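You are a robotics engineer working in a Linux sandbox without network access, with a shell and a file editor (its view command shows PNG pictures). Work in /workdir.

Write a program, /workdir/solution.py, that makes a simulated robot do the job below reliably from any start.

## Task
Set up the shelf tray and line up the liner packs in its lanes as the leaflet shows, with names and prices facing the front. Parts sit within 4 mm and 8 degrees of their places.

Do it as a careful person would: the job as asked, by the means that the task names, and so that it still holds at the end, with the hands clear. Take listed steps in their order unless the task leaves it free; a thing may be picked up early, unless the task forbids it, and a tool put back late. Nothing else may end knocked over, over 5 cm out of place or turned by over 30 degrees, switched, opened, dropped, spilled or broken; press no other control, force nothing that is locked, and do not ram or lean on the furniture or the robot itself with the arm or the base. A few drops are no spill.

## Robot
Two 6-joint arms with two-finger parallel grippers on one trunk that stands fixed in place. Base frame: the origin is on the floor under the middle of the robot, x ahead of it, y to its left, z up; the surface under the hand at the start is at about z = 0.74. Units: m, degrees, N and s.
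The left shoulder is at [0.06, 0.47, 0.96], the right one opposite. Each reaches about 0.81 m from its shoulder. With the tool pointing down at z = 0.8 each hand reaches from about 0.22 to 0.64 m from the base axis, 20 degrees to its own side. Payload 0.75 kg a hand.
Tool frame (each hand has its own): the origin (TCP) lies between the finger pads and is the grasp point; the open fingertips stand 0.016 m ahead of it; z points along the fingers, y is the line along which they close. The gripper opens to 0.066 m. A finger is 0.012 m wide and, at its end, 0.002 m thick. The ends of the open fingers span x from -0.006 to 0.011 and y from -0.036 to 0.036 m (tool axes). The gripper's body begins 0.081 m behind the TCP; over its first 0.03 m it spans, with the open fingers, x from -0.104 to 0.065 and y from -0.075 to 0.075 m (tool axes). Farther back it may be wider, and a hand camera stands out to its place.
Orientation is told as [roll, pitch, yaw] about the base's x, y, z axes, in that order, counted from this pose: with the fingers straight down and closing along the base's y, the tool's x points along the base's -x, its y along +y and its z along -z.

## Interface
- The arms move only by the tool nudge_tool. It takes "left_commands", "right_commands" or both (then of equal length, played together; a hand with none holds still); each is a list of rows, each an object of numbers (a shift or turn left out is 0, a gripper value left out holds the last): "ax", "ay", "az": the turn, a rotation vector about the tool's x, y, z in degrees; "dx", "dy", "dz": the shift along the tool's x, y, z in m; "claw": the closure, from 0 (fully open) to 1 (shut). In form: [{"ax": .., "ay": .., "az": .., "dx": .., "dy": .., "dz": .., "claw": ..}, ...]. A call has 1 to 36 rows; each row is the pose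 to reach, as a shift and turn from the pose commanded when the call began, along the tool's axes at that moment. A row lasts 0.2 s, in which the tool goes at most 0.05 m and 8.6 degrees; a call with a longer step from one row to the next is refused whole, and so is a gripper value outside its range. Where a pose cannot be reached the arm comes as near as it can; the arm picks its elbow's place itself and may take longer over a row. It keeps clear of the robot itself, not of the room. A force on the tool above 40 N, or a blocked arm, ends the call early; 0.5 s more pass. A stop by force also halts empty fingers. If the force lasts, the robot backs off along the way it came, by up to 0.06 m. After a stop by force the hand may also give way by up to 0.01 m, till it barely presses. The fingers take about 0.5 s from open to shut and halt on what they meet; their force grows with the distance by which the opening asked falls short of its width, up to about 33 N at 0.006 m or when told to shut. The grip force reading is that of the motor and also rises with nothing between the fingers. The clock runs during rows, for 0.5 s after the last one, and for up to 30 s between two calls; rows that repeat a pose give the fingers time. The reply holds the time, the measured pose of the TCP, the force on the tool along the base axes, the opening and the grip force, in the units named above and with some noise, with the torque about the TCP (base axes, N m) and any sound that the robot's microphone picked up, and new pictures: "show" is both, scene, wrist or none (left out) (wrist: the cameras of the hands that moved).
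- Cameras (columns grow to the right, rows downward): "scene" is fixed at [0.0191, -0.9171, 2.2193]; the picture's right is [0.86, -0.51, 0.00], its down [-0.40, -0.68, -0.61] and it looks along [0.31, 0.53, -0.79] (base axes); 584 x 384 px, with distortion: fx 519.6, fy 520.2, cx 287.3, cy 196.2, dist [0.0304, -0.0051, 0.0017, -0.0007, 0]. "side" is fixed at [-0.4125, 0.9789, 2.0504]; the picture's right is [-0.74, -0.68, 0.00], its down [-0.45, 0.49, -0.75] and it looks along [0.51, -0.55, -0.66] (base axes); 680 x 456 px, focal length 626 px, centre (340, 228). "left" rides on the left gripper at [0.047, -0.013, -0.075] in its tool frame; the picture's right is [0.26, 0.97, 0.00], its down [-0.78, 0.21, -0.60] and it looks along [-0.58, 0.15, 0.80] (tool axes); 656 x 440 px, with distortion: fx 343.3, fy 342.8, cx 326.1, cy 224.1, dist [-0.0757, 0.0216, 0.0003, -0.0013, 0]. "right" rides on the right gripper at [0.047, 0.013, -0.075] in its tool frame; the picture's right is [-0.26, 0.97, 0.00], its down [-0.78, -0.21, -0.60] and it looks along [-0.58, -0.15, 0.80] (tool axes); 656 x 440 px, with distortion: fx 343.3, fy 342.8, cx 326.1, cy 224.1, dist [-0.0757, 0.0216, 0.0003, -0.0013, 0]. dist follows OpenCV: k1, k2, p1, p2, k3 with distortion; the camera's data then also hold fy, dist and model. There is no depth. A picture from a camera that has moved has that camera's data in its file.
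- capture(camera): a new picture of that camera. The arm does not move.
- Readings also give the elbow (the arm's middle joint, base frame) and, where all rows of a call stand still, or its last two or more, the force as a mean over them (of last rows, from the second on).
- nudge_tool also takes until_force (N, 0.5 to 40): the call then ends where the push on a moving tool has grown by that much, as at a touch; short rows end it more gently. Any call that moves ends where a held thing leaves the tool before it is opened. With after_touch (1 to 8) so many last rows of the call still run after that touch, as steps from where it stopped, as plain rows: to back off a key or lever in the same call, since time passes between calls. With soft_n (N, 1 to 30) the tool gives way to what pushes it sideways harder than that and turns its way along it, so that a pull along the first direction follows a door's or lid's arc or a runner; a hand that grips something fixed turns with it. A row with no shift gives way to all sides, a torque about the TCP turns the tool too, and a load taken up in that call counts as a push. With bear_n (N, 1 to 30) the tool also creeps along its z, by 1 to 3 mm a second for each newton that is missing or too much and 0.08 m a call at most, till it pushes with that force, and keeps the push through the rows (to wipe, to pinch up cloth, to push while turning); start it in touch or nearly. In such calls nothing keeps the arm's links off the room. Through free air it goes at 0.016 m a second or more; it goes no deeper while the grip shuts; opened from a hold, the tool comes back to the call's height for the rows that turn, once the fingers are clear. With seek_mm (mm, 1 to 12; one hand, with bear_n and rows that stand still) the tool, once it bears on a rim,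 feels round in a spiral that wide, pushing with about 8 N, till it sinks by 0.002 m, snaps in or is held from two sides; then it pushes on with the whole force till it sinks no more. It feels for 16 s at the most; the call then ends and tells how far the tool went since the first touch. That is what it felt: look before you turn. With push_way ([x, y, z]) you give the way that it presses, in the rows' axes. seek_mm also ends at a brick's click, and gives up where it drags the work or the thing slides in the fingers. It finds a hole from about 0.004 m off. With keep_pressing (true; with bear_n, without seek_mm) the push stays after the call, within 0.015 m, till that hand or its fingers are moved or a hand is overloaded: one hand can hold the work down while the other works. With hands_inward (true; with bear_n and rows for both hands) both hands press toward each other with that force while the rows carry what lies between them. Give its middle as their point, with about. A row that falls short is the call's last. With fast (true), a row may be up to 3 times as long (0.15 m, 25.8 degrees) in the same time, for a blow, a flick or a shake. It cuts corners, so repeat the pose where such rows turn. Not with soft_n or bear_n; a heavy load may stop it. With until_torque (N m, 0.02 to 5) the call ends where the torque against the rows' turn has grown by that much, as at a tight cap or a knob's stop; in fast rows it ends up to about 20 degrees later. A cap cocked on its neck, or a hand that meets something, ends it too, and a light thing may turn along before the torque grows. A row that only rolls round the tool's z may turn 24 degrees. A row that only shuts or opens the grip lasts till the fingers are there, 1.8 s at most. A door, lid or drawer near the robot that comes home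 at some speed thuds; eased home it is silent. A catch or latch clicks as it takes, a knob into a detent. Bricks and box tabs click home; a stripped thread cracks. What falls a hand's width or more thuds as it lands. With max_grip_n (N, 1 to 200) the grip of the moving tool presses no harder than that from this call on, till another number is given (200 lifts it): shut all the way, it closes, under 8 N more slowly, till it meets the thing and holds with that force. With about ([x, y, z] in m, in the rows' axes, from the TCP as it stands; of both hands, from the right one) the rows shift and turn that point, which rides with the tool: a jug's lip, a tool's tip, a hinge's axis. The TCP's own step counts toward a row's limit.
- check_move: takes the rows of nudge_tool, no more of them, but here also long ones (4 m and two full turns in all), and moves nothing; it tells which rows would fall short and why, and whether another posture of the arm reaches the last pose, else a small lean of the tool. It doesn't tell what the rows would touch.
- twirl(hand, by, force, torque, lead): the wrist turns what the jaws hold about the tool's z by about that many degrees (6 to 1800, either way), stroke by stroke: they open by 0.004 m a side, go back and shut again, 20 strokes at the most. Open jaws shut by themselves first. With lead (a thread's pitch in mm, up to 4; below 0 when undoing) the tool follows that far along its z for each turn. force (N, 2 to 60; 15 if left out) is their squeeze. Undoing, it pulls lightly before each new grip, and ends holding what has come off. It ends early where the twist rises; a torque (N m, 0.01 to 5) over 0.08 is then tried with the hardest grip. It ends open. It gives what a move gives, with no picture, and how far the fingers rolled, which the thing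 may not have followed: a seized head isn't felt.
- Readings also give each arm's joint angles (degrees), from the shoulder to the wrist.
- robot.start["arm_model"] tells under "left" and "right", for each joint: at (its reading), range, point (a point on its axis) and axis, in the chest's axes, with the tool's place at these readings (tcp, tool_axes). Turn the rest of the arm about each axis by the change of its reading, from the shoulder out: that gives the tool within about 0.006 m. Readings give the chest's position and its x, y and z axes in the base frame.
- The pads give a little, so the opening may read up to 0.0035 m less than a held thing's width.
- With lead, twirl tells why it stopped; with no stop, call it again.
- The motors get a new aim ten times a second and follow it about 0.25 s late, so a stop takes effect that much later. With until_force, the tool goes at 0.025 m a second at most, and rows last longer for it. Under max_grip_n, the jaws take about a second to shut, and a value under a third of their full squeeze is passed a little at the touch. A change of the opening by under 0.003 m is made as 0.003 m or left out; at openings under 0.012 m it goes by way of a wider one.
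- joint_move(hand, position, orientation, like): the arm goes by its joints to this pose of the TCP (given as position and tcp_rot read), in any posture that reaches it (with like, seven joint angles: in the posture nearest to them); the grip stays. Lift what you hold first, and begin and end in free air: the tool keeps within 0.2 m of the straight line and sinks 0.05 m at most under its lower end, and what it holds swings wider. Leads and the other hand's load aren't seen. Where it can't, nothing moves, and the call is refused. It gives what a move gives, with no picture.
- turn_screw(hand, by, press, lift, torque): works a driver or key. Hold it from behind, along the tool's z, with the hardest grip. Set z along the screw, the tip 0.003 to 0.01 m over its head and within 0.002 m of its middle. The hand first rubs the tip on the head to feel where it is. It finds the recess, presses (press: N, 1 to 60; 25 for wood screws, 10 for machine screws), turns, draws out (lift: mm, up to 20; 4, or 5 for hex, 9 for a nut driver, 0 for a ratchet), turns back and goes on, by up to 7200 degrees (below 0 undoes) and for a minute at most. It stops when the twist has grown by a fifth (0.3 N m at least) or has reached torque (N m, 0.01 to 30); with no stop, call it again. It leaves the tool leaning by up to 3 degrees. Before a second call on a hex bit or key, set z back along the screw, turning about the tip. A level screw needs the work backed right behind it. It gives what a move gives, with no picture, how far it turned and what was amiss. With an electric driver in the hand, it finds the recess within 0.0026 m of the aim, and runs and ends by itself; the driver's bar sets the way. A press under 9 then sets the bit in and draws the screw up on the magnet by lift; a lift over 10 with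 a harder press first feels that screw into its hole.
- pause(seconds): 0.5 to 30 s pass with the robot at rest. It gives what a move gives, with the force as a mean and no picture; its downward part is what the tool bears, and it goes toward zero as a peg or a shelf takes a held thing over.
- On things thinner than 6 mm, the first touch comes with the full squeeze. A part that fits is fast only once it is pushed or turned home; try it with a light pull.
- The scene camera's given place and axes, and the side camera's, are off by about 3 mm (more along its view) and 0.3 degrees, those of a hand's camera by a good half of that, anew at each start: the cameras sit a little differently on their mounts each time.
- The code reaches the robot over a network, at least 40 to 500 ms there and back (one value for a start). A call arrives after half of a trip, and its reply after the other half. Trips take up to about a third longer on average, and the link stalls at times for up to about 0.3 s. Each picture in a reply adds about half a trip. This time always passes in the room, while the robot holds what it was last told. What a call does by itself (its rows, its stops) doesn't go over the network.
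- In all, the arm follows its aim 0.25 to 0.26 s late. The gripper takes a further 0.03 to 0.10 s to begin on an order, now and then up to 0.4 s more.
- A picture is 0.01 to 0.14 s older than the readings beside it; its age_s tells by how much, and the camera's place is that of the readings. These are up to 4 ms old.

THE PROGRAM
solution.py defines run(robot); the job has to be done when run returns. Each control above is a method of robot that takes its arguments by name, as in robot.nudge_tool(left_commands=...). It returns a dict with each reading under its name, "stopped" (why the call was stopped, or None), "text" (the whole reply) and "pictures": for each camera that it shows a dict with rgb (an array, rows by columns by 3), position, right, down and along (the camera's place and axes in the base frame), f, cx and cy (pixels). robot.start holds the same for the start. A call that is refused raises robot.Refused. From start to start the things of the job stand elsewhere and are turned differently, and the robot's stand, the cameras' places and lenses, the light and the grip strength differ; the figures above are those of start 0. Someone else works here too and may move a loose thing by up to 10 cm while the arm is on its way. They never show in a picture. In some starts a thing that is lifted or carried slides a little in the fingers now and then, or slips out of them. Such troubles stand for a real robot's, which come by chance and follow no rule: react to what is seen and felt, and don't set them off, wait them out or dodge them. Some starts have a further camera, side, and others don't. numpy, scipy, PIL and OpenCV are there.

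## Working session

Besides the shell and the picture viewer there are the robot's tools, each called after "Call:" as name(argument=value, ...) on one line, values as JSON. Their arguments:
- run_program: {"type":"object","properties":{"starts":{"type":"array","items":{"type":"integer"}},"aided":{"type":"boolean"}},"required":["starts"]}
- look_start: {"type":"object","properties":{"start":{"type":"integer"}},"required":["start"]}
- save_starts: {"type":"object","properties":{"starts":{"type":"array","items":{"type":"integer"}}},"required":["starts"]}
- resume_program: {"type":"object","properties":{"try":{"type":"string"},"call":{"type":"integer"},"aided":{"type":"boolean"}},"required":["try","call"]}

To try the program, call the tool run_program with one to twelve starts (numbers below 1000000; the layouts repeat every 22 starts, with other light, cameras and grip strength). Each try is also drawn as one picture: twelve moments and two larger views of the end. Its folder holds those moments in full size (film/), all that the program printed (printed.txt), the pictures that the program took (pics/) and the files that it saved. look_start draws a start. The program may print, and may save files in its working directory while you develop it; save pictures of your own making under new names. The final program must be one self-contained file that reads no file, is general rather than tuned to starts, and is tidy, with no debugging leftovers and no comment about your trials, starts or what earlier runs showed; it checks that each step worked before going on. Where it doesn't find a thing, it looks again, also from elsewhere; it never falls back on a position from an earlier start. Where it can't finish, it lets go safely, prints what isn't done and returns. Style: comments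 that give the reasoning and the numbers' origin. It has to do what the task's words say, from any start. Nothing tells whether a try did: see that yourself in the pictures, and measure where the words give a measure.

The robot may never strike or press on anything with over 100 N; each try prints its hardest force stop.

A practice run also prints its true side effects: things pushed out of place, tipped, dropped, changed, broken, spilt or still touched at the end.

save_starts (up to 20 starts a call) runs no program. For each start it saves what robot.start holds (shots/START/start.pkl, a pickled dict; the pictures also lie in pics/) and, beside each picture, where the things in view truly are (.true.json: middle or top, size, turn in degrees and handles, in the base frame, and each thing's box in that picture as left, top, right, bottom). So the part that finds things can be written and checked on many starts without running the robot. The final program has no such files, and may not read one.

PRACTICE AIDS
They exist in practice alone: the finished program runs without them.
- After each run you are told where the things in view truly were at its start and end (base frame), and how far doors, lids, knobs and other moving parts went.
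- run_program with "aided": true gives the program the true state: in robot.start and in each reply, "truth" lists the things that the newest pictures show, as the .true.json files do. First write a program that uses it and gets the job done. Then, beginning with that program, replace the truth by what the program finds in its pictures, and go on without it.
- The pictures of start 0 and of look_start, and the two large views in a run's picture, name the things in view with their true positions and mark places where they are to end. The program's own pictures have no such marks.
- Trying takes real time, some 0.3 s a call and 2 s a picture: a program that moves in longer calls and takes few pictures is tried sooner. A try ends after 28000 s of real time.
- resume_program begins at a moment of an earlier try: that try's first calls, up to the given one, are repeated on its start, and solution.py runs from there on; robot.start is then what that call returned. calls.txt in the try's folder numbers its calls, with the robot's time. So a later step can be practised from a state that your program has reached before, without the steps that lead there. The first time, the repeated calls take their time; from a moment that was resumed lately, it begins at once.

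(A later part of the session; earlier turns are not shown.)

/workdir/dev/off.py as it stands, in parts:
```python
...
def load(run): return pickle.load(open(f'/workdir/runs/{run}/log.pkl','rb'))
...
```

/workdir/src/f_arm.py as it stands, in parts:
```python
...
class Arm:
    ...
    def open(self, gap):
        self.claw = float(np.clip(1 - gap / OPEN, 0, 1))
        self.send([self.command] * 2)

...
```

```bash
cd /workdir && cut -c1-130 runs/021_start2/printed.txt | grep -v "would fall short: row 1, 2" | head -50; head -c 1500 runs/021_start2/printed.txt; python3 - <<'E'
import pickle
for s in range(20):
    d=pickle.load(open(f'/workdir/shots/{s}/start.pkl','rb')); print(s,d['chest position'],d['chest axes'][0],d['arm_model']['left']['point'][1],list(d['pictures']))
E
```

```text
['stopped', 'text', 'left hand would fall short', 'truth', 'pictures'] left hand would fall short: row 20, 21, 22, 23, 24, 25, 26,
0.05 0 0 0.76 tcp x 228 rear corners [[160.0, 841.0], [160.0, 841.0], [163.0, 841.0]] row 20, 21, 22, 23, 24, 25, 26, 27, 28, 29, 
0.05 0 0 0.84 tcp x 180 rear corners [[112.0, 921.0], [112.0, 921.0], [115.0, 921.0]] row 26, 27, 28, 29, 30, 31, 32, 33, 34, 35, 
0.05 0 0 0.9 none every row is in reach
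0.05 0 0 0.96 none every row is in reach
0.05 0 -20 0.76 tcp x 260 rear corners [[125.0, 956.0], [156.0, 855.0], [161.0, 857.0]] row 16, 17, 18, 19, 20, 21, 22, 23, 24, 25
0.05 0 -20 0.84 tcp x 180 rear corners [[45.0, 1036.0], [76.0, 935.0], [81.0, 937.0]] row 26, 27, 28, 29, 30, 31, 32, 33, 34, 35, 
0.05 0 -20 0.9 none every row is in reach
0.05 0 -20 0.96 none every row is in reach
0.05 0 -36 0.76 tcp x 276 rear corners [[92.0, 911.0], [150.0, 823.0], [154.0, 826.0]] row 14, 15, 16, 17, 18, 19, 20, 21, 22, 23,
0.05 0 -36 0.84 tcp x 180 rear corners [[-4.0, 991.0], [54.0, 903.0], [58.0, 906.0]] row 26, 27, 28, 29, 30, 31, 32, 33, 34, 35, 3
0.05 0 -36 0.9 none every row is in reach
0.05 0 -36 0.96 none every row is in reach
0.05 90 0 0.76 tcp x 244 rear corners [[169.0, 841.0], [169.0, 885.0], [199.0, 885.0]] row 18, 19, 20, 21, 22, 23, 24, 25, 26, 27,
0.05 90 0 0.84 tcp x 212 rear corners [[137.0, 921.0], [137.0, 965.0], [167.0, 965.0]] row 22, 23, 24, 25, 26, 27, 28, 29, 30, 31,
0.05 90 0 0.9 none every row is in reach
0.05 90 0 0.96 none every row is in reach
0.25 0 0 0.76 tcp x 228 rear corners [[160.0, 841.0], [160.0, 841.0], [163.0, 841.0]] row 20, 21, 22, 23, 24, 25, 26, 27, 28, 29, 
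0.25 0 0 0.84 tcp x 180 rear corners [[112.0, 921.0], [112.0, 921.0], [115.0, 921.0]] row 26, 27, 28, 29, 30, 31, 32, 33, 34, 35, 
0.25 0 0 0.9 none every row is in reach
0.25 0 0 0.96 none every row is in reach
['stopped', 'text', 'left hand would fall short', 'truth', 'pictures'] left hand would fall short: row 20, 21, 22, 23, 24, 25, 26, 27, 28, 29, 30, 31, 32, 33, 34, 35, 36 (row 20: the arm would meet the robot's body; short by 0.009 m and 0.0 degrees; no clear posture reaches the last pose from here)
0.05 0 0 0.76 tcp x 228 rear corners [[160.0, 841.0], [160.0, 841.0], [163.0, 841.0]] row 20, 21, 22, 23, 24, 25, 26, 27, 28, 29, 30, 31, 32, 33, 
0.05 0 0 0.84 tcp x 180 rear corners [[112.0, 921.0], [112.0, 921.0], [115.0, 921.0]] row 26, 27, 28, 29, 30, 31, 32, 33, 34, 35, 36 (row 26: the 
0.05 0 0 0.9 none every row is in reach
0.05 0 0 0.96 none every row is in reach
0.05 180 0 0.76 none left hand would fall short: row 1, 2, 3, 4, 5, 6, 7, 8, 9, 10, 11, 12, 13, 14, 15, 16, 17, 18, 19, 20, 21, 22, 23, 24, 25, 26, 27, 28, 29, 30, 31, 32,
0.05 180 0 0.84 none left hand would fall short: row 1, 2, 3, 4, 5, 6, 7, 8, 9, 10, 11, 12, 13, 14, 15, 16, 17, 18, 19, 20, 21, 22, 23, 24, 25, 26, 27, 28, 29, 30, 31, 32,
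0.05 180 0 0.9 none left hand would fall short: row 1, 2, 3, 4, 5, 6, 7, 8, 9, 10, 11, 12, 13, 14, 15, 16, 17, 18, 19, 20, 21, 22, 23, 24, 25, 26, 27, 28, 29, 30, 31, 32,
0.05 180 0 0.96 none left hand would fall short: row 1, 2, 3, 4, 5, 6, 7, 8, 9, 10, 11, 12, 13, 14, 15, 16, 17, 18, 19, 20, 21, 22, 23, 24, 25, 26, 27, 28, 29, 30, 31, 32,
0.05 0 -20 0.76 tcp x 260 rear corners [[125.0, 956.0], [156.0, 855.0], [161.0, 857.0]] row 16, 17, 18, 19, 20, 21, 22, 23, 24, 25, 26, 270 [0.0, 0.0001, 0.9602] [1.0, 0.0004, 0.0] [0.06, 0.47, 0.0] ['scene', 'right', 'left', 'side']
1 [0.0, -0.0, 0.9602] [1.0, 0.0, 0.0] [0.06, 0.47, 0.0] ['scene', 'right', 'left', 'side']
2 [-0.0002, -0.0, 0.96] [1.0, 0.0, 0.0] [0.06, 0.47, 0.0] ['scene', 'right', 'left', 'side']
3 [-0.0001, -0.0, 0.9602] [1.0, 0.0, 0.0] [0.06, 0.47, 0.0] ['scene', 'right', 'left', 'side']
4 [-0.0001, 0.0001, 0.96] [1.0, 0.0, 0.0] [0.06, 0.47, 0.0] ['scene', 'right', 'left', 'side']
5 [0.0, 0.0, 0.96] [1.0, 0.0, 0.0] [0.06, 0.47, 0.0] ['scene', 'right', 'left', 'side']
6 [0.0001, -0.0001, 0.9602] [1.0, 0.0, 0.0] [0.06, 0.47, 0.0] ['scene', 'right', 'left', 'side']
7 [-0.0002, -0.0, 0.9599] [1.0, 0.0, 0.0] [0.06, 0.47, 0.0] ['scene', 'right', 'left', 'side']
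8 [-0.0, -0.0002, 0.9601] [1.0, 0.0004, 0.0] [0.06, 0.47, 0.0] ['scene', 'right', 'left', 'side']
9 [0.0001, 0.0001, 0.96] [1.0, 0.0, 0.0] [0.06, 0.47, 0.0] ['scene', 'right', 'left', 'side']
10 [0.0, -0.0, 0.9597] [1.0, 0.0, 0.0] [0.06, 0.47, 0.0] ['scene', 'right', 'left', 'side']
11 [-0.0002, 0.0002, 0.9598] [1.0, 0.0004, 0.0] [0.06, 0.47, 0.0] ['scene', 'right', 'left', 'side']
12 [-0.0, -0.0, 0.9601] [1.0, 0.0004, 0.0] [0.06, 0.47, 0.0] ['scene', 'right', 'left', 'side']
13 [0.0001, 0.0001, 0.96] [1.0, 0.0, 0.0] [0.06, 0.47, 0.0] ['scene', 'right', 'left', 'side']
14 [0.0001, 0.0, 0.9599] [1.0, 0.0, 0.0] [0.06, 0.47, 0.0] ['scene', 'right', 'left', 'side']
15 [0.0, 0.0, 0.96] [1.0, 0.0, 0.0] [0.06, 0.47, 0.0] ['scene', 'right', 'left', 'side']
16 [0.0001, -0.0, 0.96] [1.0, 0.0, 0.0] [0.06, 0.47, 0.0] ['scene', 'right', 'left', 'side']
17 [-0.0002, 0.0002, 0.9599] [1.0, 0.0004, 0.0] [0.06, 0.47, 0.0] ['scene', 'right', 'left', 'side']
18 [-0.0001, -0.0001, 0.9601] [1.0, 0.0004, 0.0] [0.06, 0.47, 0.0] ['scene', 'right', 'left', 'side']
19 [0.0, -0.0, 0.9601] [1.0, 0.0, 0.0] [0.06, 0.47, 0.0] ['scene', 'right', 'left', 'side']
```

```bash
cd /workdir && wc -l src/*.py dev/*.py && cat mk.sh && cat src/a_geo.py src/b_shape.py
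```

```text
    69 src/a_geo.py
   125 src/b_shape.py
   127 src/c_models.py
   284 src/d_fit.py
   128 src/e_find.py
   267 src/f_arm.py
   675 src/g_job.py
    58 dev/arm0.py
    58 dev/ba.py
    35 dev/base.py
   397 dev/e1.py
    26 dev/e2.py
     6 dev/ed.py
   154 dev/ef.py
    45 dev/fake.py
    28 dev/geo.py
    15 dev/grab.py
   128 dev/harness.py
    37 dev/kin.py
    59 dev/off.py
     8 dev/pics.py
    19 dev/plan1.py
    15 dev/t1.py
    14 dev/t10.py
    19 dev/t11.py
    14 dev/t12.py
    53 dev/t13.py
    30 dev/t14.py
    13 dev/t15.py
    46 dev/t16.py
    18 dev/t17.py
    72 dev/t18.py
    33 dev/t19.py
    12 dev/t2.py
    39 dev/t20.py
    26 dev/t21.py
     8 dev/t22.py
    31 dev/t23.py
     9 dev/t24.py
    17 dev/t25.py
    16 dev/t26.py
     6 dev/t27.py
    11 dev/t28.py
     6 dev/t29.py
    13 dev/t3.py
     5 dev/t30.py
    11 dev/t31.py
    20 dev/t32.py
     8 dev/t33.py
    13 dev/t34.py
    12 dev/t35.py
    18 dev/t36.py
    14 dev/t37.py
    11 dev/t38.py
    14 dev/t4.py
    23 dev/t40.py
     8 dev/t41.py
     9 dev/t42.py
    10 dev/t43.py
     9 dev/t44.py
    18 dev/t45.py
    12 dev/t46.py
    21 dev/t47.py
    19 dev/t48.py
     9 dev/t49.py
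    10 dev/t5.py
    24 dev/t6.py
    27 dev/t7.py
    30 dev/t8.py
    18 dev/t9.py
    17 dev/tl.py
    37 dev/traym.py
    19 dev/vz.py
  3715 total
#!/bin/bash
# mk.sh 'python text defining run'
cd /workdir; cat src/[a-z]_*.py dev/harness.py > solution.py; echo "$1" >> solution.py; python3 -c "import ast;ast.parse(open('solution.py').read())"
import copy
import itertools

import cv2
import numpy as np
from scipy.optimize import least_squares
from scipy.spatial import ConvexHull
from scipy.spatial.transform import Rotation

# ---------------------------------------------------------------- poses (4 x 4 matrices, m)

MM = 0.001
DEG = np.pi / 180
X, Y, Z = np.eye(3)
DOWN = np.diag([-1.0, 1.0, -1.0])       # the tool's axes at roll, pitch and yaw 0


def turn(axis, degrees):
    return cv2.Rodrigues(np.asarray(axis, float) * degrees * DEG)[0]


def rotvec(R):
    return Rotation.from_matrix(R).as_rotvec()


def pose(R=np.eye(3), t=(0, 0, 0)):
    T = np.eye(4)
    T[:3, :3], T[:3, 3] = R, t
    return T


def shift(x=0.0, y=0.0, z=0.0):
    return pose(t=(x, y, z))


def flat(x, y, z, yaw=0.0):
    return pose(turn(Z, yaw), (x, y, z))


def inv(T):
    return pose(T[:3, :3].T, -T[:3, :3].T @ T[:3, 3])


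def apply(T, points):
    return np.asarray(points) @ T[:3, :3].T + T[:3, 3]


def step(x):
    """The pose for a shift x[:3] and a turn x[3:] (m, rad)."""
    return pose(turn(x[3:], 1 / DEG), x[:3])


def difference(A, B):
    """Shift and turn from A to B, in A's axes."""
    D = inv(A) @ B
    return np.r_[D[:3, 3], rotvec(D[:3, :3])]


def yaw_of(T):
    return np.arctan2(T[1, 0], T[0, 0]) / DEG


def unit(v):
    return v / np.linalg.norm(v, axis=-1, keepdims=True)


def spread(shift_mm, turn_deg):
    """The covariance of a pose from its standard deviations, each one number or one per axis."""
    return np.diag(np.r_[np.ones(3) * shift_mm * MM, np.ones(3) * turn_deg * DEG] ** 2 + 1e-14)


# ---------------------------------------------------------------- shapes

# Colours as the hands' cameras show them. Only ratios are used, so light and colour cast drop out.
COLOURS = {
    "white": (185, 195, 205), "shade": (115, 122, 132), "rail": (68, 75, 85), "mat": (105, 115, 130),
    "rim": (105, 85, 55), "table": (150, 132, 100), "leaflet": (160, 160, 150), "robot": (28, 28, 30),
    "teal": (32, 70, 78), "yellow": (90, 78, 30), "rose": (120, 58, 82), "black": (33, 37, 45),
    "plain": (142, 146, 152), "film": (150, 150, 150),
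}
COLOUR_NAMES = list(COLOURS)
LOG_COLOURS = np.log(np.array(list(COLOURS.values()), float) + 10)


def contrast(own, behind):
    """The change of log colour across an outline; zero where it doesn't show reliably."""
    change = LOG_COLOURS[COLOUR_NAMES.index(behind)] - LOG_COLOURS[COLOUR_NAMES.index(own)]
    if own in ("rim", "shade", "film"):                         # side faces and packs: their look varies
        return 0 * change
    if behind == "film" and own not in ("teal", "yellow", "black"):
        return 0 * change
    if own in ("rail", "mat"):                                  # lit bevels are as grey as the mat
        return change * (behind in {"rail": ["white"], "mat": ["rim", "table"]}[own])
    if {own, behind} & {"teal", "yellow", "rose"}:              # glossy: light or dark by the angle, but of one hue
        change = change - change.mean()
    return change * (np.linalg.norm(change) > 0.3)


CONTRAST = np.array([[contrast(own, behind) for behind in COLOURS] for own in COLOURS])


def box(x, y, z):
    """Corners of a box from its ranges in mm."""
    return np.array(list(itertools.product(x, y, z)), float) * MM


class Shape:
    """Convex solids, each given by its corners and a colour name."""

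    def __init__(self, solids, spacing=8 * MM):
        planes, edges = [], []
        for k, (points, _) in enumerate(solids):
            hull = ConvexHull(points)
            planes.append(np.unique(np.round(hull.equations, 7) + 0.0, axis=0))
            for i, neighbours in enumerate(hull.neighbors):
                for corner, j in enumerate(neighbours):
                    n1, n2 = hull.equations[[i, j], :3]
                    if j > i and n1 @ n2 < 1 - 1e-8:
                        a, b = points[np.delete(hull.simplices[i], corner)]
                        edges.append((a, b, n1, n2, k))
        most = max(map(len, planes))
        self.planes = np.array([np.resize(p, (most, 4)) for p in planes], np.float32)
        self.low = np.array([p.min(0) for p, _ in solids], np.float32)
        self.high = np.array([p.max(0) for p, _ in solids], np.float32)
        self.colour = np.array([COLOUR_NAMES.index(c) for _, c in solids])
        self.a, self.b, self.n1, self.n2, self.solid = map(np.array, zip(*edges))
        self.corners = np.concatenate([p for p, _ in solids])
        self.samples = np.concatenate([np.linspace(a, b, int(np.linalg.norm(b - a) / spacing) + 2)
                                       for a, b in zip(self.a, self.b)])
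        self.middle = (self.low.min(0) + self.high.max(0)) / 2
        self.half = self.high.max(0) - self.middle

    def cast(self, origin, rays):
        """Distance along each ray to the first solid hit, and that solid's colour."""
        origin, rays = origin.astype(np.float32), rays.astype(np.float32) + 1e-12
        distance, colour = np.full(len(rays), np.inf), np.full(len(rays), -1)
        near, far = 0, np.inf
        for i in range(3):
            t0 = (self.low[:, i] - origin[i]) / rays[:, i, None]
            t1 = (self.high[:, i] - origin[i]) / rays[:, i, None]
            near, far = np.maximum(near, np.minimum(t0, t1)), np.minimum(far, np.maximum(t0, t1))
        r, k = np.nonzero(near <= far)
        slope = (self.planes[k, :, :3] @ rays[r, :, None])[..., 0] + 1e-12
        t = -(self.planes[..., :3] @ origin + self.planes[..., 3])[k] / slope
        enter = np.where(slope < 0, t, -np.inf).max(1, initial=-np.inf)
        hit = np.nonzero((enter < np.where(slope > 0, t, np.inf).min(1, initial=np.inf)) & (enter > 0))[0]
        hit = hit[np.argsort(-enter[hit])]
        distance[r[hit]], colour[r[hit]] = enter[hit], self.colour[k[hit]]
        return distance, colour

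    def clearance(self, points, enough):
        """A lower bound on the points' distance from the shape (negative inside), up to enough."""
        points = points[(np.abs(points - self.middle) < self.half + enough).all(1)]
        heights = points @ self.planes[..., :3].transpose(0, 2, 1) + self.planes[:, None, :, 3]
        return heights.max(2).min(initial=enough)


class Frame:
    """A pose T in its parent frame, with a shape if it is a thing."""

    def __init__(self, T, parent=None, shape=None):
        self.T, self.parent, self.shape = T, parent, shape

    def world(self):
        return self.T if self.parent is None else self.parent.world() @ self.T

    def within(self, other):
        return self is other or (self.parent is not None and self.parent.within(other))

    def put(self, T, parent=None):
        """Sets the pose in the base frame, and the frame that it rides with from here on."""
        self.T, self.parent = T if parent is None else inv(parent.world()) @ T, parent


def cast(things, origin, rays):
    """Distance along each ray to the first thing hit, and the colour there."""
    distance, colour = np.full(len(rays), np.inf), np.full(len(rays), -1)
    for thing in things:
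        T = thing.world()
        d, c = thing.shape.cast(apply(inv(T), origin), rays @ T[:3, :3])
        nearer = d < distance
        distance[nearer], colour[nearer] = d[nearer], c[nearer]
    return distance, colour


def clearance(movers, things, enough=0.02):
    """The least distance between two groups of things, up to enough."""
    for thing in things:
        to_thing = inv(thing.world())
        for mover in movers:
            T, a, b = to_thing @ mover.world(), mover.shape, thing.shape
            if (np.abs(apply(T, a.middle) - b.middle) < b.half + np.abs(T[:3, :3]) @ a.half + enough).all():
                enough = min(b.clearance(apply(T, a.samples), enough), a.clearance(apply(inv(T), b.corners), enough))
    return enough
```

```bash
cd /workdir && cat src/c_models.py src/f_arm.py
```

```text
# ---------------------------------------------------------------- the kit (mm, measured in close-up pictures)

MAT_TOP = 0.748                 # m; the mat is 8 mm thick and lies on the table
FLOOR, RAIL_TOP = 5.5, 17.6     # above the tray's underside
BACK_X, FENCE_X, TICKET_X = 137.9, -122.0, -136.8       # the cross slots, from the tray's middle
LANE = 88.4                     # from divider to divider
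PACK_X = (97.0, 37.8, -21.4, -80.6)                     # four packs spread evenly over a lane, as drawn
KINDS = {                       # length, thickness, height, colour
    "back plate": (192, 3, 70, "black"), "divider": (245, 3, 42, "teal"), "fence": (192, 3, 38, "yellow"),
    "plain ticket": (56, 3, 36, "plain"), "rose ticket": (56, 3, 36, "rose"),
    "plain pack": (73, 51, 59, "film"), "rose pack": (73, 51, 59, "film"),
}


def part_shape(kind, standing):
    """A part's solids; on the mat, the blocks of its stand and their shade hide a plate's lowest 10 mm."""
    length, thickness, height, colour = KINDS[kind]
    x, y = np.array([-0.5, 0.5]) * length, np.array([-0.5, 0.5]) * thickness
    solids = [(box(x, y, (0, height)), colour)]
    if colour == "black":       # its glossy top edge shows light or dark, so the outline is put halfway across it
        solids = [(np.r_[box(x, y, (0, height - 5)), box(x, (0,), (height,))], colour)]
    if colour == "plain":       # only its top edge and its printed face are lighter than the mat
        solids = [(box(x, y, (0, height)), "shade"), (box(x * 1.001, y * 1.01, (height, height + 0.1)), "white"),
                  (box(x * 1.001, (y[0] - 0.1, y[0]), (0, height - 0.1)), colour)]
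    if standing and colour != "film":
        solids.append((box(x * 1.005, y * 1.2, (0, 10)), "film"))
    return Shape(solids)


SHAPES = {(kind, standing): part_shape(kind, standing) for kind in KINDS for standing in (False, True)}


class Part(Frame):
    """A plate, ticket or pack. Origin: the middle of its underside; x runs along it; any print faces -y."""

    def __init__(self, kind, T, standing=True):
        super().__init__(T, None, SHAPES[kind, standing])
        self.kind, self.is_pack = kind, kind.endswith("pack")
        self.length, self.thickness, self.height = np.array(KINDS[kind][:3]) * MM

    def ends(self):
        """The ends of its underside, in its parent's frame."""
        return apply(self.T, box((-0.5, 0.5), (0,), (0,)) * self.length / MM)


def tray_shape():
    def rail(x, y, bevel, bevel_height):
        inner = [(a + bevel, b - bevel) for a, b in (sorted(x), sorted(y))]
        return np.r_[box(x, y, (FLOOR, RAIL_TOP - bevel_height)), box(*inner, (RAIL_TOP,))], "rail"

    def slot_floor(x, y):
        return box(x, y, (FLOOR, FLOOR + 0.5)), "rail"

    solids = [(box((-145.7, 145.3), (-102, 102), (FLOOR - 0.1, FLOOR)), "white"),
              (box((-145.68, 145.28), (-101.98, 101.98), (0, FLOOR - 0.2)), "shade")]
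    for x, y, half in ((BACK_X, 0, 97.5), (FENCE_X, 0, 97.5), (TICKET_X, LANE / 2, 29.3), (TICKET_X, -LANE / 2, 29.3)):
        solids.append(slot_floor((x - 4, x + (10 if y else 4)), (y - half, y + half)))
        for s in (-1, 1):
            solids.append(rail((x + 2 * s, x + 5.85 * s), (y - half, y + half), 1.6, 2.5))
            solids.append(rail((x - 5.9, x + 5.9), (y + half * s, y + (half + 3.85) * s), 1.6, 2.5))
    for y, x in itertools.product((-LANE, 0, LANE), ((-116, -84.7), (100.5, 132))):
        solids.append(slot_floor(x, (y - 2, y + 2)))
        solids += [rail(x, (y + 1.8 * s, y + 4.75 * s), 1.3, 3.2) for s in (-1, 1)]
    return Shape(solids)


def mat_shape():
    """The mat, the table round it and the leaflet that leans behind it; origin in the middle of its top."""
    return Shape([(box((-169.7, 169.7), (-430, 430), (-0.1, 0)), "mat"),
                  (box((-169.68, 169.68), (-429.98, 429.98), (-8, -0.2)), "rim"),
                  (box((169.7, 182), (-430, 430), (-8, -7)), "shade"),
                  (box((-340, 300), (-900, 600), (-40, -8)), "table"),
                  (np.r_[box((178, 183), (-205, 205), (-8,)), box((258, 263), (-205, 205), (265,))], "leaflet")], 1.0)


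PRINTS = {                      # the film, the light wave, the dark wave and lettering
    "plain pack": ((205, 220, 235), (125, 170, 215), (25, 75, 150)),
    "rose pack": ((230, 100, 150), (232, 175, 205), (125, 25, 65)),
}


def pack_print(kind, blur, pitch):
    """Points on a pack's domed top and their colours: the name, a line of text and two waves at the front."""
    x, y = np.meshgrid(np.arange(-36, 36.1, 0.5), np.arange(-28, 28.1, 0.5))
    film, light, dark = np.array(PRINTS[kind], float)
    rgb = np.ones(x.shape + (3,)) * film
    rgb[(np.abs(x) < 18.4) & (np.abs(y - 8.8) < 2.5)] += 0.47 * (dark - film)
    rgb[(np.abs(x) < 25.1) & (np.abs(y + 0.8) < 1.9)] += 0.4 * (dark - film)
    rgb[y < -13.3 - 1.8 * np.cos((x + 7.2) * 2 * np.pi / 23.7)] = light
    rgb[y < -18.4 + 1.8 * np.cos((x + 2.5) * 2 * np.pi / 23.7)] = dark
    rgb = cv2.GaussianBlur(rgb, (0, 0), 2 * blur)
    n = round(2 * pitch)
    x, y, rgb = (a[12:97:n, 12:133:n] for a in (x, y, rgb))     # 6 mm clear of the rounded edges
    return np.dstack([x, y, 62.2 - 3.0 * (x / 36) ** 2 - 3.7 * (y / 25) ** 2]) * MM, rgb


def tint(kind, rgb):
    """How strongly pixels have the hue of a pack's print, whatever the light: blue over red, or red over green."""
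    more, less = (2, 0) if kind == "plain pack" else (0, 1)
    return np.log((rgb[..., more] + 10) / (rgb[..., less] + 10))


# ---------------------------------------------------------------- the hand (mm, tool axes)

def finger_shapes(side):
    """The wedge of a finger and its knuckle, from the pad's place (side: +1 or -1 along y)."""
    wedge = np.r_[box((-1.55, 8.4), (0, 1.8), (16,)),
                  np.array([(-20.75, 5.2, -38), (15.4, 5.2, -38), (19.1, 25.4, -38), (-10, 25.4, -38)]) * MM]
    knuckle = [box((6, 25), (4, 28), (-64, -45)), np.r_[wedge[4:], box((-28, 16), (7, 32), (-81,))]]
    return [Shape([(p * (1, side, 1), "robot") for p in solids], spacing)
            for solids, spacing in (([wedge], 2 * MM), (knuckle, 8 * MM))]


FINGERS = {side: finger_shapes(side) for side in (-1, 1)}
TIP = np.array([3.4, 0, 16]) * MM       # between the ends of the fingers
OPEN = 0.066
# The body as the robot's description bounds it, the camera beside it, and the wrist behind both.
BODY = Shape([(box((-104, 65), (-75, 75), (-125, -81)), "robot"), (box((48, 68), (-35, 35), (-81, -76)), "robot"),
              (box((-50, 60), (-45, 45), (-230, -125)), "robot")], 12 * MM)
LINK = Shape([(box((-20, 320), (-45, 45), (-45, 45)), "robot")], 20 * MM)       # upper arm or forearm


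def camera_mount(side):
    """The described place of a hand's camera (side: +1 left, -1 right)."""
    return pose(turn(Z, 165.15 * side) @ turn(Y, 36.62) @ turn(Z, -90), np.array([47.2, -12.45 * side, -75.45]) * MM)


# ---------------------------------------------------------------- the arms

# The arms' build, as in robot.start["arm_model"]. Joint angles (degrees) are counted alike for both arms.
SHOULDER = np.array([0.06, 0.47, 0.96])
UPPER, FORE, HAND, BEND = 0.30594, 0.3, 0.1997, 11.31
FLANGE = np.array([[0.0, 0, 1], [0, 1, 0], [-1, 0, 0]])
# Inside the joints' ranges. An elbow straighter than 39 degrees turns the joints' friction into a force reading
# near the 40 N stop, and a wrist straighter than 18 is close to its singular pose.
LOW = np.array([-120, -70, 39, -110, 18, -165])
HIGH = np.array([120, 66, 140, 110, 118, 165])
SLACK = np.array([8, 4, 8, 8, 7, 8])    # how far a move that was planned inside these limits may still pass them
LIFT = 85 * MM          # carries a part's underside over the tallest one, the 70 mm back plate
# Spread of what the readings don't know: joint zeros (degrees), the shoulder's place (m) and lean (degrees),
# sag of joints 2 to 5 (degrees per N m), lengths of upper arm and forearm, and the fingers' place (m).
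UNKNOWN = np.r_[[2.5] * 6, [7 * MM] * 3, [0.3] * 2, [0.3] * 4, [1.5 * MM] * 5]


class Stuck(Exception):
    """A step that can't be done."""


def chain(side, q, stretch=(0, 0)):
    """The poses of upper arm, forearm and tool; the links run along their x."""
    upper = pose(turn(Z, q[0]) @ turn(Y, q[1] + BEND - 90), SHOULDER * (1, side, 1))
    fore = upper @ pose(turn(Y, q[2] - BEND), (UPPER + stretch[0]) * X)
    wrist = pose(turn(X, q[3]) @ turn(Y, q[4]) @ turn(X, q[5]) @ FLANGE, (FORE + stretch[1]) * X)
    return upper, fore, fore @ wrist @ shift(z=HAND)


def solve(side, T):
    """Joint angles for one tool pose or an array of them; out of reach, the elbow comes out straight."""
    x, y, z = (T[..., :3, k] for k in range(3))
    w = T[..., :3, 3] - HAND * z - SHOULDER * (1, side, 1)
    swing, d = np.arctan2(w[..., 1], w[..., 0]), np.linalg.norm(w, axis=-1)
    bend = np.arccos(np.clip((d * d - UPPER ** 2 - FORE ** 2) / (2 * UPPER * FORE), -1, 1))
    lean = np.arccos(w[..., 2] / d) - np.arctan2(FORE * np.sin(bend), UPPER + FORE * np.cos(bend))
    ahead = np.stack([np.sin(lean + bend) * np.cos(swing), np.sin(lean + bend) * np.sin(swing), np.cos(lean + bend)], -1)
    across = np.stack([-np.sin(swing), np.cos(swing), 0 * swing], -1)
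    q = [swing, lean - BEND * DEG, bend + BEND * DEG,
         np.arctan2((across * z).sum(-1), (np.cross(across, ahead) * z).sum(-1)),
         np.arccos(np.clip((ahead * z).sum(-1), -1, 1)), np.arctan2((ahead * y).sum(-1), -(ahead * x).sum(-1))]
    return np.stack(q, -1) / DEG


def levers(side, q):
    """How far out the elbow, the wrist and the tool's direction bear on joints 2 to 5 under gravity."""
    upper, fore, tool = chain(side, q)
    axes = np.array([upper[:3, 1], upper[:3, 1], fore[:3, 0], fore[:3, :3] @ turn(X, q[3])[:, 1]])
    return axes @ np.cross(Z, [UPPER * upper[:3, 0], FORE * fore[:3, 0], tool[:3, 2]]).T


def true_pose(side, q, errors):
    zero, place, lean, sag, stretch, tip = np.split(errors, [6, 9, 11, 15, 17])
    # Torque (N m) from about 1 kg each of upper arm, forearm and hand.
    torque = (levers(side, q) * [(24, 14, 0.8), (0, 14, 0.8), (0, 0, 0.8), (0, 0, 0.8)]).sum(1)
    shoulder = shift(*SHOULDER * (1, side, 1))
    stand = shoulder @ pose(turn(np.r_[lean, 0], 1), place) @ inv(shoulder)
    return stand @ chain(side, q + zero + np.r_[0, sag * torque, 0], stretch)[2] @ shift(*tip)


def play(side, q):
    """Where each joint comes to rest from its command: the middle, and how far it trails that either way.

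    Gravity sets the middle and friction the trail, which grows with the shoulder's load (fitted to slow sweeps).
    """
    arms = levers(side, q)
    load = arms[0] @ (1, 0.75, 0.07) - 0.4
    return (np.array([0, 1.33 + 3.2 * load, 0.45, 0.5 * arms[2, 2], -0.08 + 0.6 * arms[3, 2], 0]),
            np.array([0.16, 1.15 + 1.9 * load, 0.43, 0.17, 0.28, 0.18]))


class Arm:
    """An arm that is steered by where its tool truly is."""

    def __init__(self, robot, name):
        self.robot, self.name, self.side = robot, name, 1 if name == "left" else -1
        self.errors, self.doubt = np.zeros(len(UNKNOWN)), np.diag(UNKNOWN ** 2)
        self.tool, self.mount = Frame(np.eye(4)), camera_mount(self.side)
        self.bias = np.zeros((2, 6))        # what play() misses of the middle and of the trail
        self.drag = np.zeros(6)             # how far a load holds the joints back
        self.other, self.claw, self.stop = None, 0.0, None
        self.held, self.origin = None, None     # the part in the fingers, and where it stood
        self.read(robot.start)
        self.command, self.command_known = self.q, False
        self.lens = self.view(robot.start["pictures"][name])
        # The place given with a picture is that of the readings, but for a fixed shift in the base frame.
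        self.camera_shift = camera_pose(robot.start["pictures"][name])[:3, 3] - (chain(self.side, self.q)[2] @ self.mount)[:3, 3]

    def read(self, reply):
        for arm in filter(None, (self, self.other)):
            R = Rotation.from_euler("xyz", reply[arm.name + "_tcp_rot"], degrees=True).as_matrix() @ DOWN
            arm.gap = reply[arm.name + "_finger_gap"]
            arm.read_pose(pose(R, reply[arm.name + "_position"]))

    def read_pose(self, T):
        self.q = solve(self.side, T)
        self.tool.T = self.pose_at(self.q)

    def pose_at(self, q):
        return true_pose(self.side, q, self.errors)

    def joints(self, T):
        """The joint readings at which the tool truly has this pose."""
        wanted = solve(self.side, T)
        q = wanted - self.errors[:6]
        for _ in range(3):
            q = q + (wanted - solve(self.side, self.pose_at(q)) + 180) % 360 - 180
        return q

    def strain(self, T):
        """A cost for each of an array of tool poses: low with room to spare, infinite beyond the limits."""
        q = solve(self.side, shift(*-self.errors[6:9]) @ T) - self.errors[:6]
        room = np.minimum(q - LOW, HIGH - q)
        wrist = T[..., :3, 3] - HAND * T[..., :3, 2]
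        cost = 2 * (np.maximum(1 - room / (10, 6, 14, 20, 15, 25), 0) ** 2).sum(-1)
        return np.where((room.min(-1) > 0) & (np.hypot(wrist[..., 0], wrist[..., 1]) > 0.22), cost, np.inf)

    def hand(self, T=None, gap=None):
        """The hand as things, now or at another pose: both fingertips, both knuckles, the body."""
        tool, gap = Frame(self.tool.T if T is None else T), self.gap if gap is None else gap
        fingers = [Frame(shift(y=s * gap / 2), tool, FINGERS[s][k]) for k in (0, 1) for s in (-1, 1)]
        return fingers + [Frame(np.eye(4), tool, BODY)]

    def limbs(self, q=None):
        """The whole arm as things, with what it holds."""
        q = self.q if q is None else q
        T = self.pose_at(q)
        things = self.hand(T) + [Frame(link, None, LINK) for link in chain(self.side, q)[:2]]
        return things + ([Frame(T @ self.held.T, None, self.held.shape)] if self.held else [])

    # ------------------------------------------------------------ seeing

    def picture(self):
        """A new picture. Its camera data update the pose, since the wrist creeps a little after a move."""
        picture = self.robot.capture(camera=self.name)["pictures"][self.name]
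        self.read_pose(shift(*-self.camera_shift) @ camera_pose(picture) @ inv(camera_mount(self.side)))
        return picture

    def view(self, picture=None):
        view = View(picture or self.picture(), Frame(self.mount, Frame(self.tool.T)))
        view.hide(self.hand()[:4])
        return view

    def fit_mount(self, pictures):
        """Finds the camera's place on the hand from the open fingers, which stay sharp in the pictures' mean."""
        mean = dict(pictures[0], rgb=np.mean([p["rgb"] for p in pictures], 0))
        view, hand = View(mean, Frame(camera_mount(self.side))), self.hand(np.eye(4), OPEN)
        view.hide([Frame(finger.T, None, Shape([(finger.shape.corners[:8], "robot")])) for finger in hand[2:4]])
        backdrop = Frame(np.eye(4), None, Shape([(box((-3e3, 3e3), (-3e3, 3e3), (500, 510)), "mat")], 9.0))
        good = Fit(view, hand[:2], hand[:2] + [backdrop], view.frame, spread(1.4, 0.12), least=0.5).good
        self.mount = view.frame.T
        return good

    def learn(self, picture, q, tray, scene):
        """Improves the estimate of the arm's errors from a picture of the tray (a Kalman filter's step)."""
        self.tool.T = T = self.pose_at(q)
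        view = self.view(picture)
        G = np.array([difference(T, true_pose(self.side, q, self.errors + 1e-3 * e)) / (1e-3 * e.sum())
                      for e in np.diag(UNKNOWN)]).T
        prior = G @ self.doubt @ G.T + spread(0.2, 0.04)
        fit = Fit(view, [tray], scene, view.frame.parent, prior, least=0.7)
        good = fit.good and fit.count > 120
        if good:
            gain = self.doubt @ G.T @ np.linalg.inv(prior)
            change = gain @ fit.moved
            self.errors = self.errors + change
            # A twentieth of the change stays in doubt, as the step is only linear.
            self.doubt = self.doubt - gain @ (prior - fit.covariance) @ gain.T + np.diag((change / 20) ** 2)
        self.tool.T = self.pose_at(self.q)
        return good

    # ------------------------------------------------------------ moving

    def jump(self, q):
        """Moves by joint_move, after which the commanded pose is known exactly. For free air only."""
        T = chain(self.side, q)[2]
        angles = Rotation.from_matrix(T[:3, :3] @ DOWN).as_euler("xyz", degrees=True)
        like = np.insert(q * (-self.side, 1, 1, -self.side, 1, -self.side), 2, 0)
        reply = self.robot.joint_move(hand=self.name, position=T[:3, 3].tolist(), orientation=angles.tolist(),
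                                      like=like.tolist())
        self.read(reply)
        self.command, self.command_known = (self.q, False) if reply["stopped"] else (q, True)

    def send(self, commands, **options):
        """Plays joint commands as rows of nudge_tool. Returns whether all of them ran."""
        rows, at = [], self.command
        for command in commands:
            x = difference(chain(self.side, at)[2], chain(self.side, command)[2])
            n = int(max(np.linalg.norm(x[:3]) / 0.04, np.linalg.norm(x[3:]) / (7.5 * DEG))) + 1     # a row's limits
            rows += list(np.linspace(at, command, n + 1)[1:])
            at = command
        for first in range(0, len(rows), 36):
            start, part = chain(self.side, self.command)[2], rows[first:first + 36]
            steps = [difference(start, chain(self.side, q)[2]) / (1, 1, 1, DEG, DEG, DEG) for q in part]
            plain = [dict(zip(("dx", "dy", "dz", "ax", "ay", "az"), x.tolist()), claw=self.claw) for x in steps]
            reply = self.robot.nudge_tool(**{self.name + "_commands": plain}, **options)
            self.read(reply)
            self.command, self.stop = part[-1], reply["stopped"]
            if self.stop:       # the next rows count from where the tool has come to rest
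                self.command, self.command_known = self.q, False
                return False
        return True

    def follow(self, path, learn=True):
        """Leads the joints through these readings, each commanded beyond its aim by the play of its direction."""
        moves = np.abs(path - self.q).max(0) > (0.05, 0.08, 0.1, 0.15, 0.15, 0.15)      # else not worth a move
        q, commands = self.q, []
        for aim in np.where(moves, path, self.q):
            way = np.sign(aim - q)
            middle, trail = play(self.side, aim)
            middle = middle + self.drag + self.bias[0]
            lag = middle - way * (trail + self.bias[1])
            commands += [aim - lag] if commands else [q - lag, aim - lag]       # takes up the play before moving
            q = aim
        # The last row puts each command in the middle of its play, where the joint neither creeps nor is jogged.
        if not self.send(commands + commands[-1:] * 2 + [q - middle]):
            return False
        if learn:       # slowly, since most of a single miss is chance
            self.bias += 0.07 * np.clip(self.q - q, -0.4, 0.4) * [np.abs(way), -way]
        return True

    def line(self, T, pace=15 * MM, learn=True):
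        """Moves the tool straight to a pose, by pace a row."""
        start, x = self.tool.T, difference(self.tool.T, T)
        n = int(max(np.linalg.norm(x[:3]) / pace, np.linalg.norm(x[3:]) / (5 * DEG))) + 1
        path = np.array([self.joints(start @ step(x * (k + 1) / n)) for k in range(n)])
        if (np.minimum(path - LOW, HIGH - path) < np.minimum(np.minimum(self.q - LOW, HIGH - self.q) - 1, -SLACK)).any():
            raise Stuck(f"the {self.name} arm doesn't reach")
        return self.follow(path, learn)

    def miss(self, T, points):
        """How far points that ride with the tool (tool axes) are from where they would be with the tool at T."""
        return apply(self.tool.T, points) - apply(T, points)

    def settle(self, T, points, within, pace=15 * MM):
        """Moves to a pose in free air and corrects until the points are within that distance, seen from above."""
        for _ in range(5):
            self.line(T, pace)
            miss = self.miss(T, points)
            blocked = self.stop or miss[:, 2].max() > 9 * MM       # free moves end up to 6 mm high
            if blocked or (np.linalg.norm(miss[:, :2], axis=1).max() < within and np.abs(miss[:, 2]).max() < 2 * within):
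                break
        return not self.stop and np.linalg.norm(miss, axis=1).max() < 4 * within

    def rise(self):
        """Lifts the fingertips, and what they hold, straight up until they are over all parts."""
        for _ in range(4):      # friction in the joints can stop a move
            lowest = min(apply(thing.world(), thing.shape.corners)[:, 2].min()
                         for thing in filter(None, self.hand()[:2] + [self.held]))
            if lowest > MAT_TOP + LIFT - 10 * MM:
                return
            self.line(shift(z=MAT_TOP + LIFT - lowest) @ self.tool.T)
        raise Stuck(f"the {self.name} hand doesn't come up")

    def grips(self, part):
        """Whether the opening fits the part: a 3 mm plate reads 1.9 mm, and empty fingers 0."""
        return max(part.thickness - 8 * MM, 0.8 * MM) < self.gap < part.thickness + 8 * MM

    def open(self, gap):
        self.claw = float(np.clip(1 - gap / OPEN, 0, 1))
        self.send([self.command] * 2)

    def shut(self, force):
        self.claw = 1.0
        self.send([self.command] * 4, max_grip_n=force)
```

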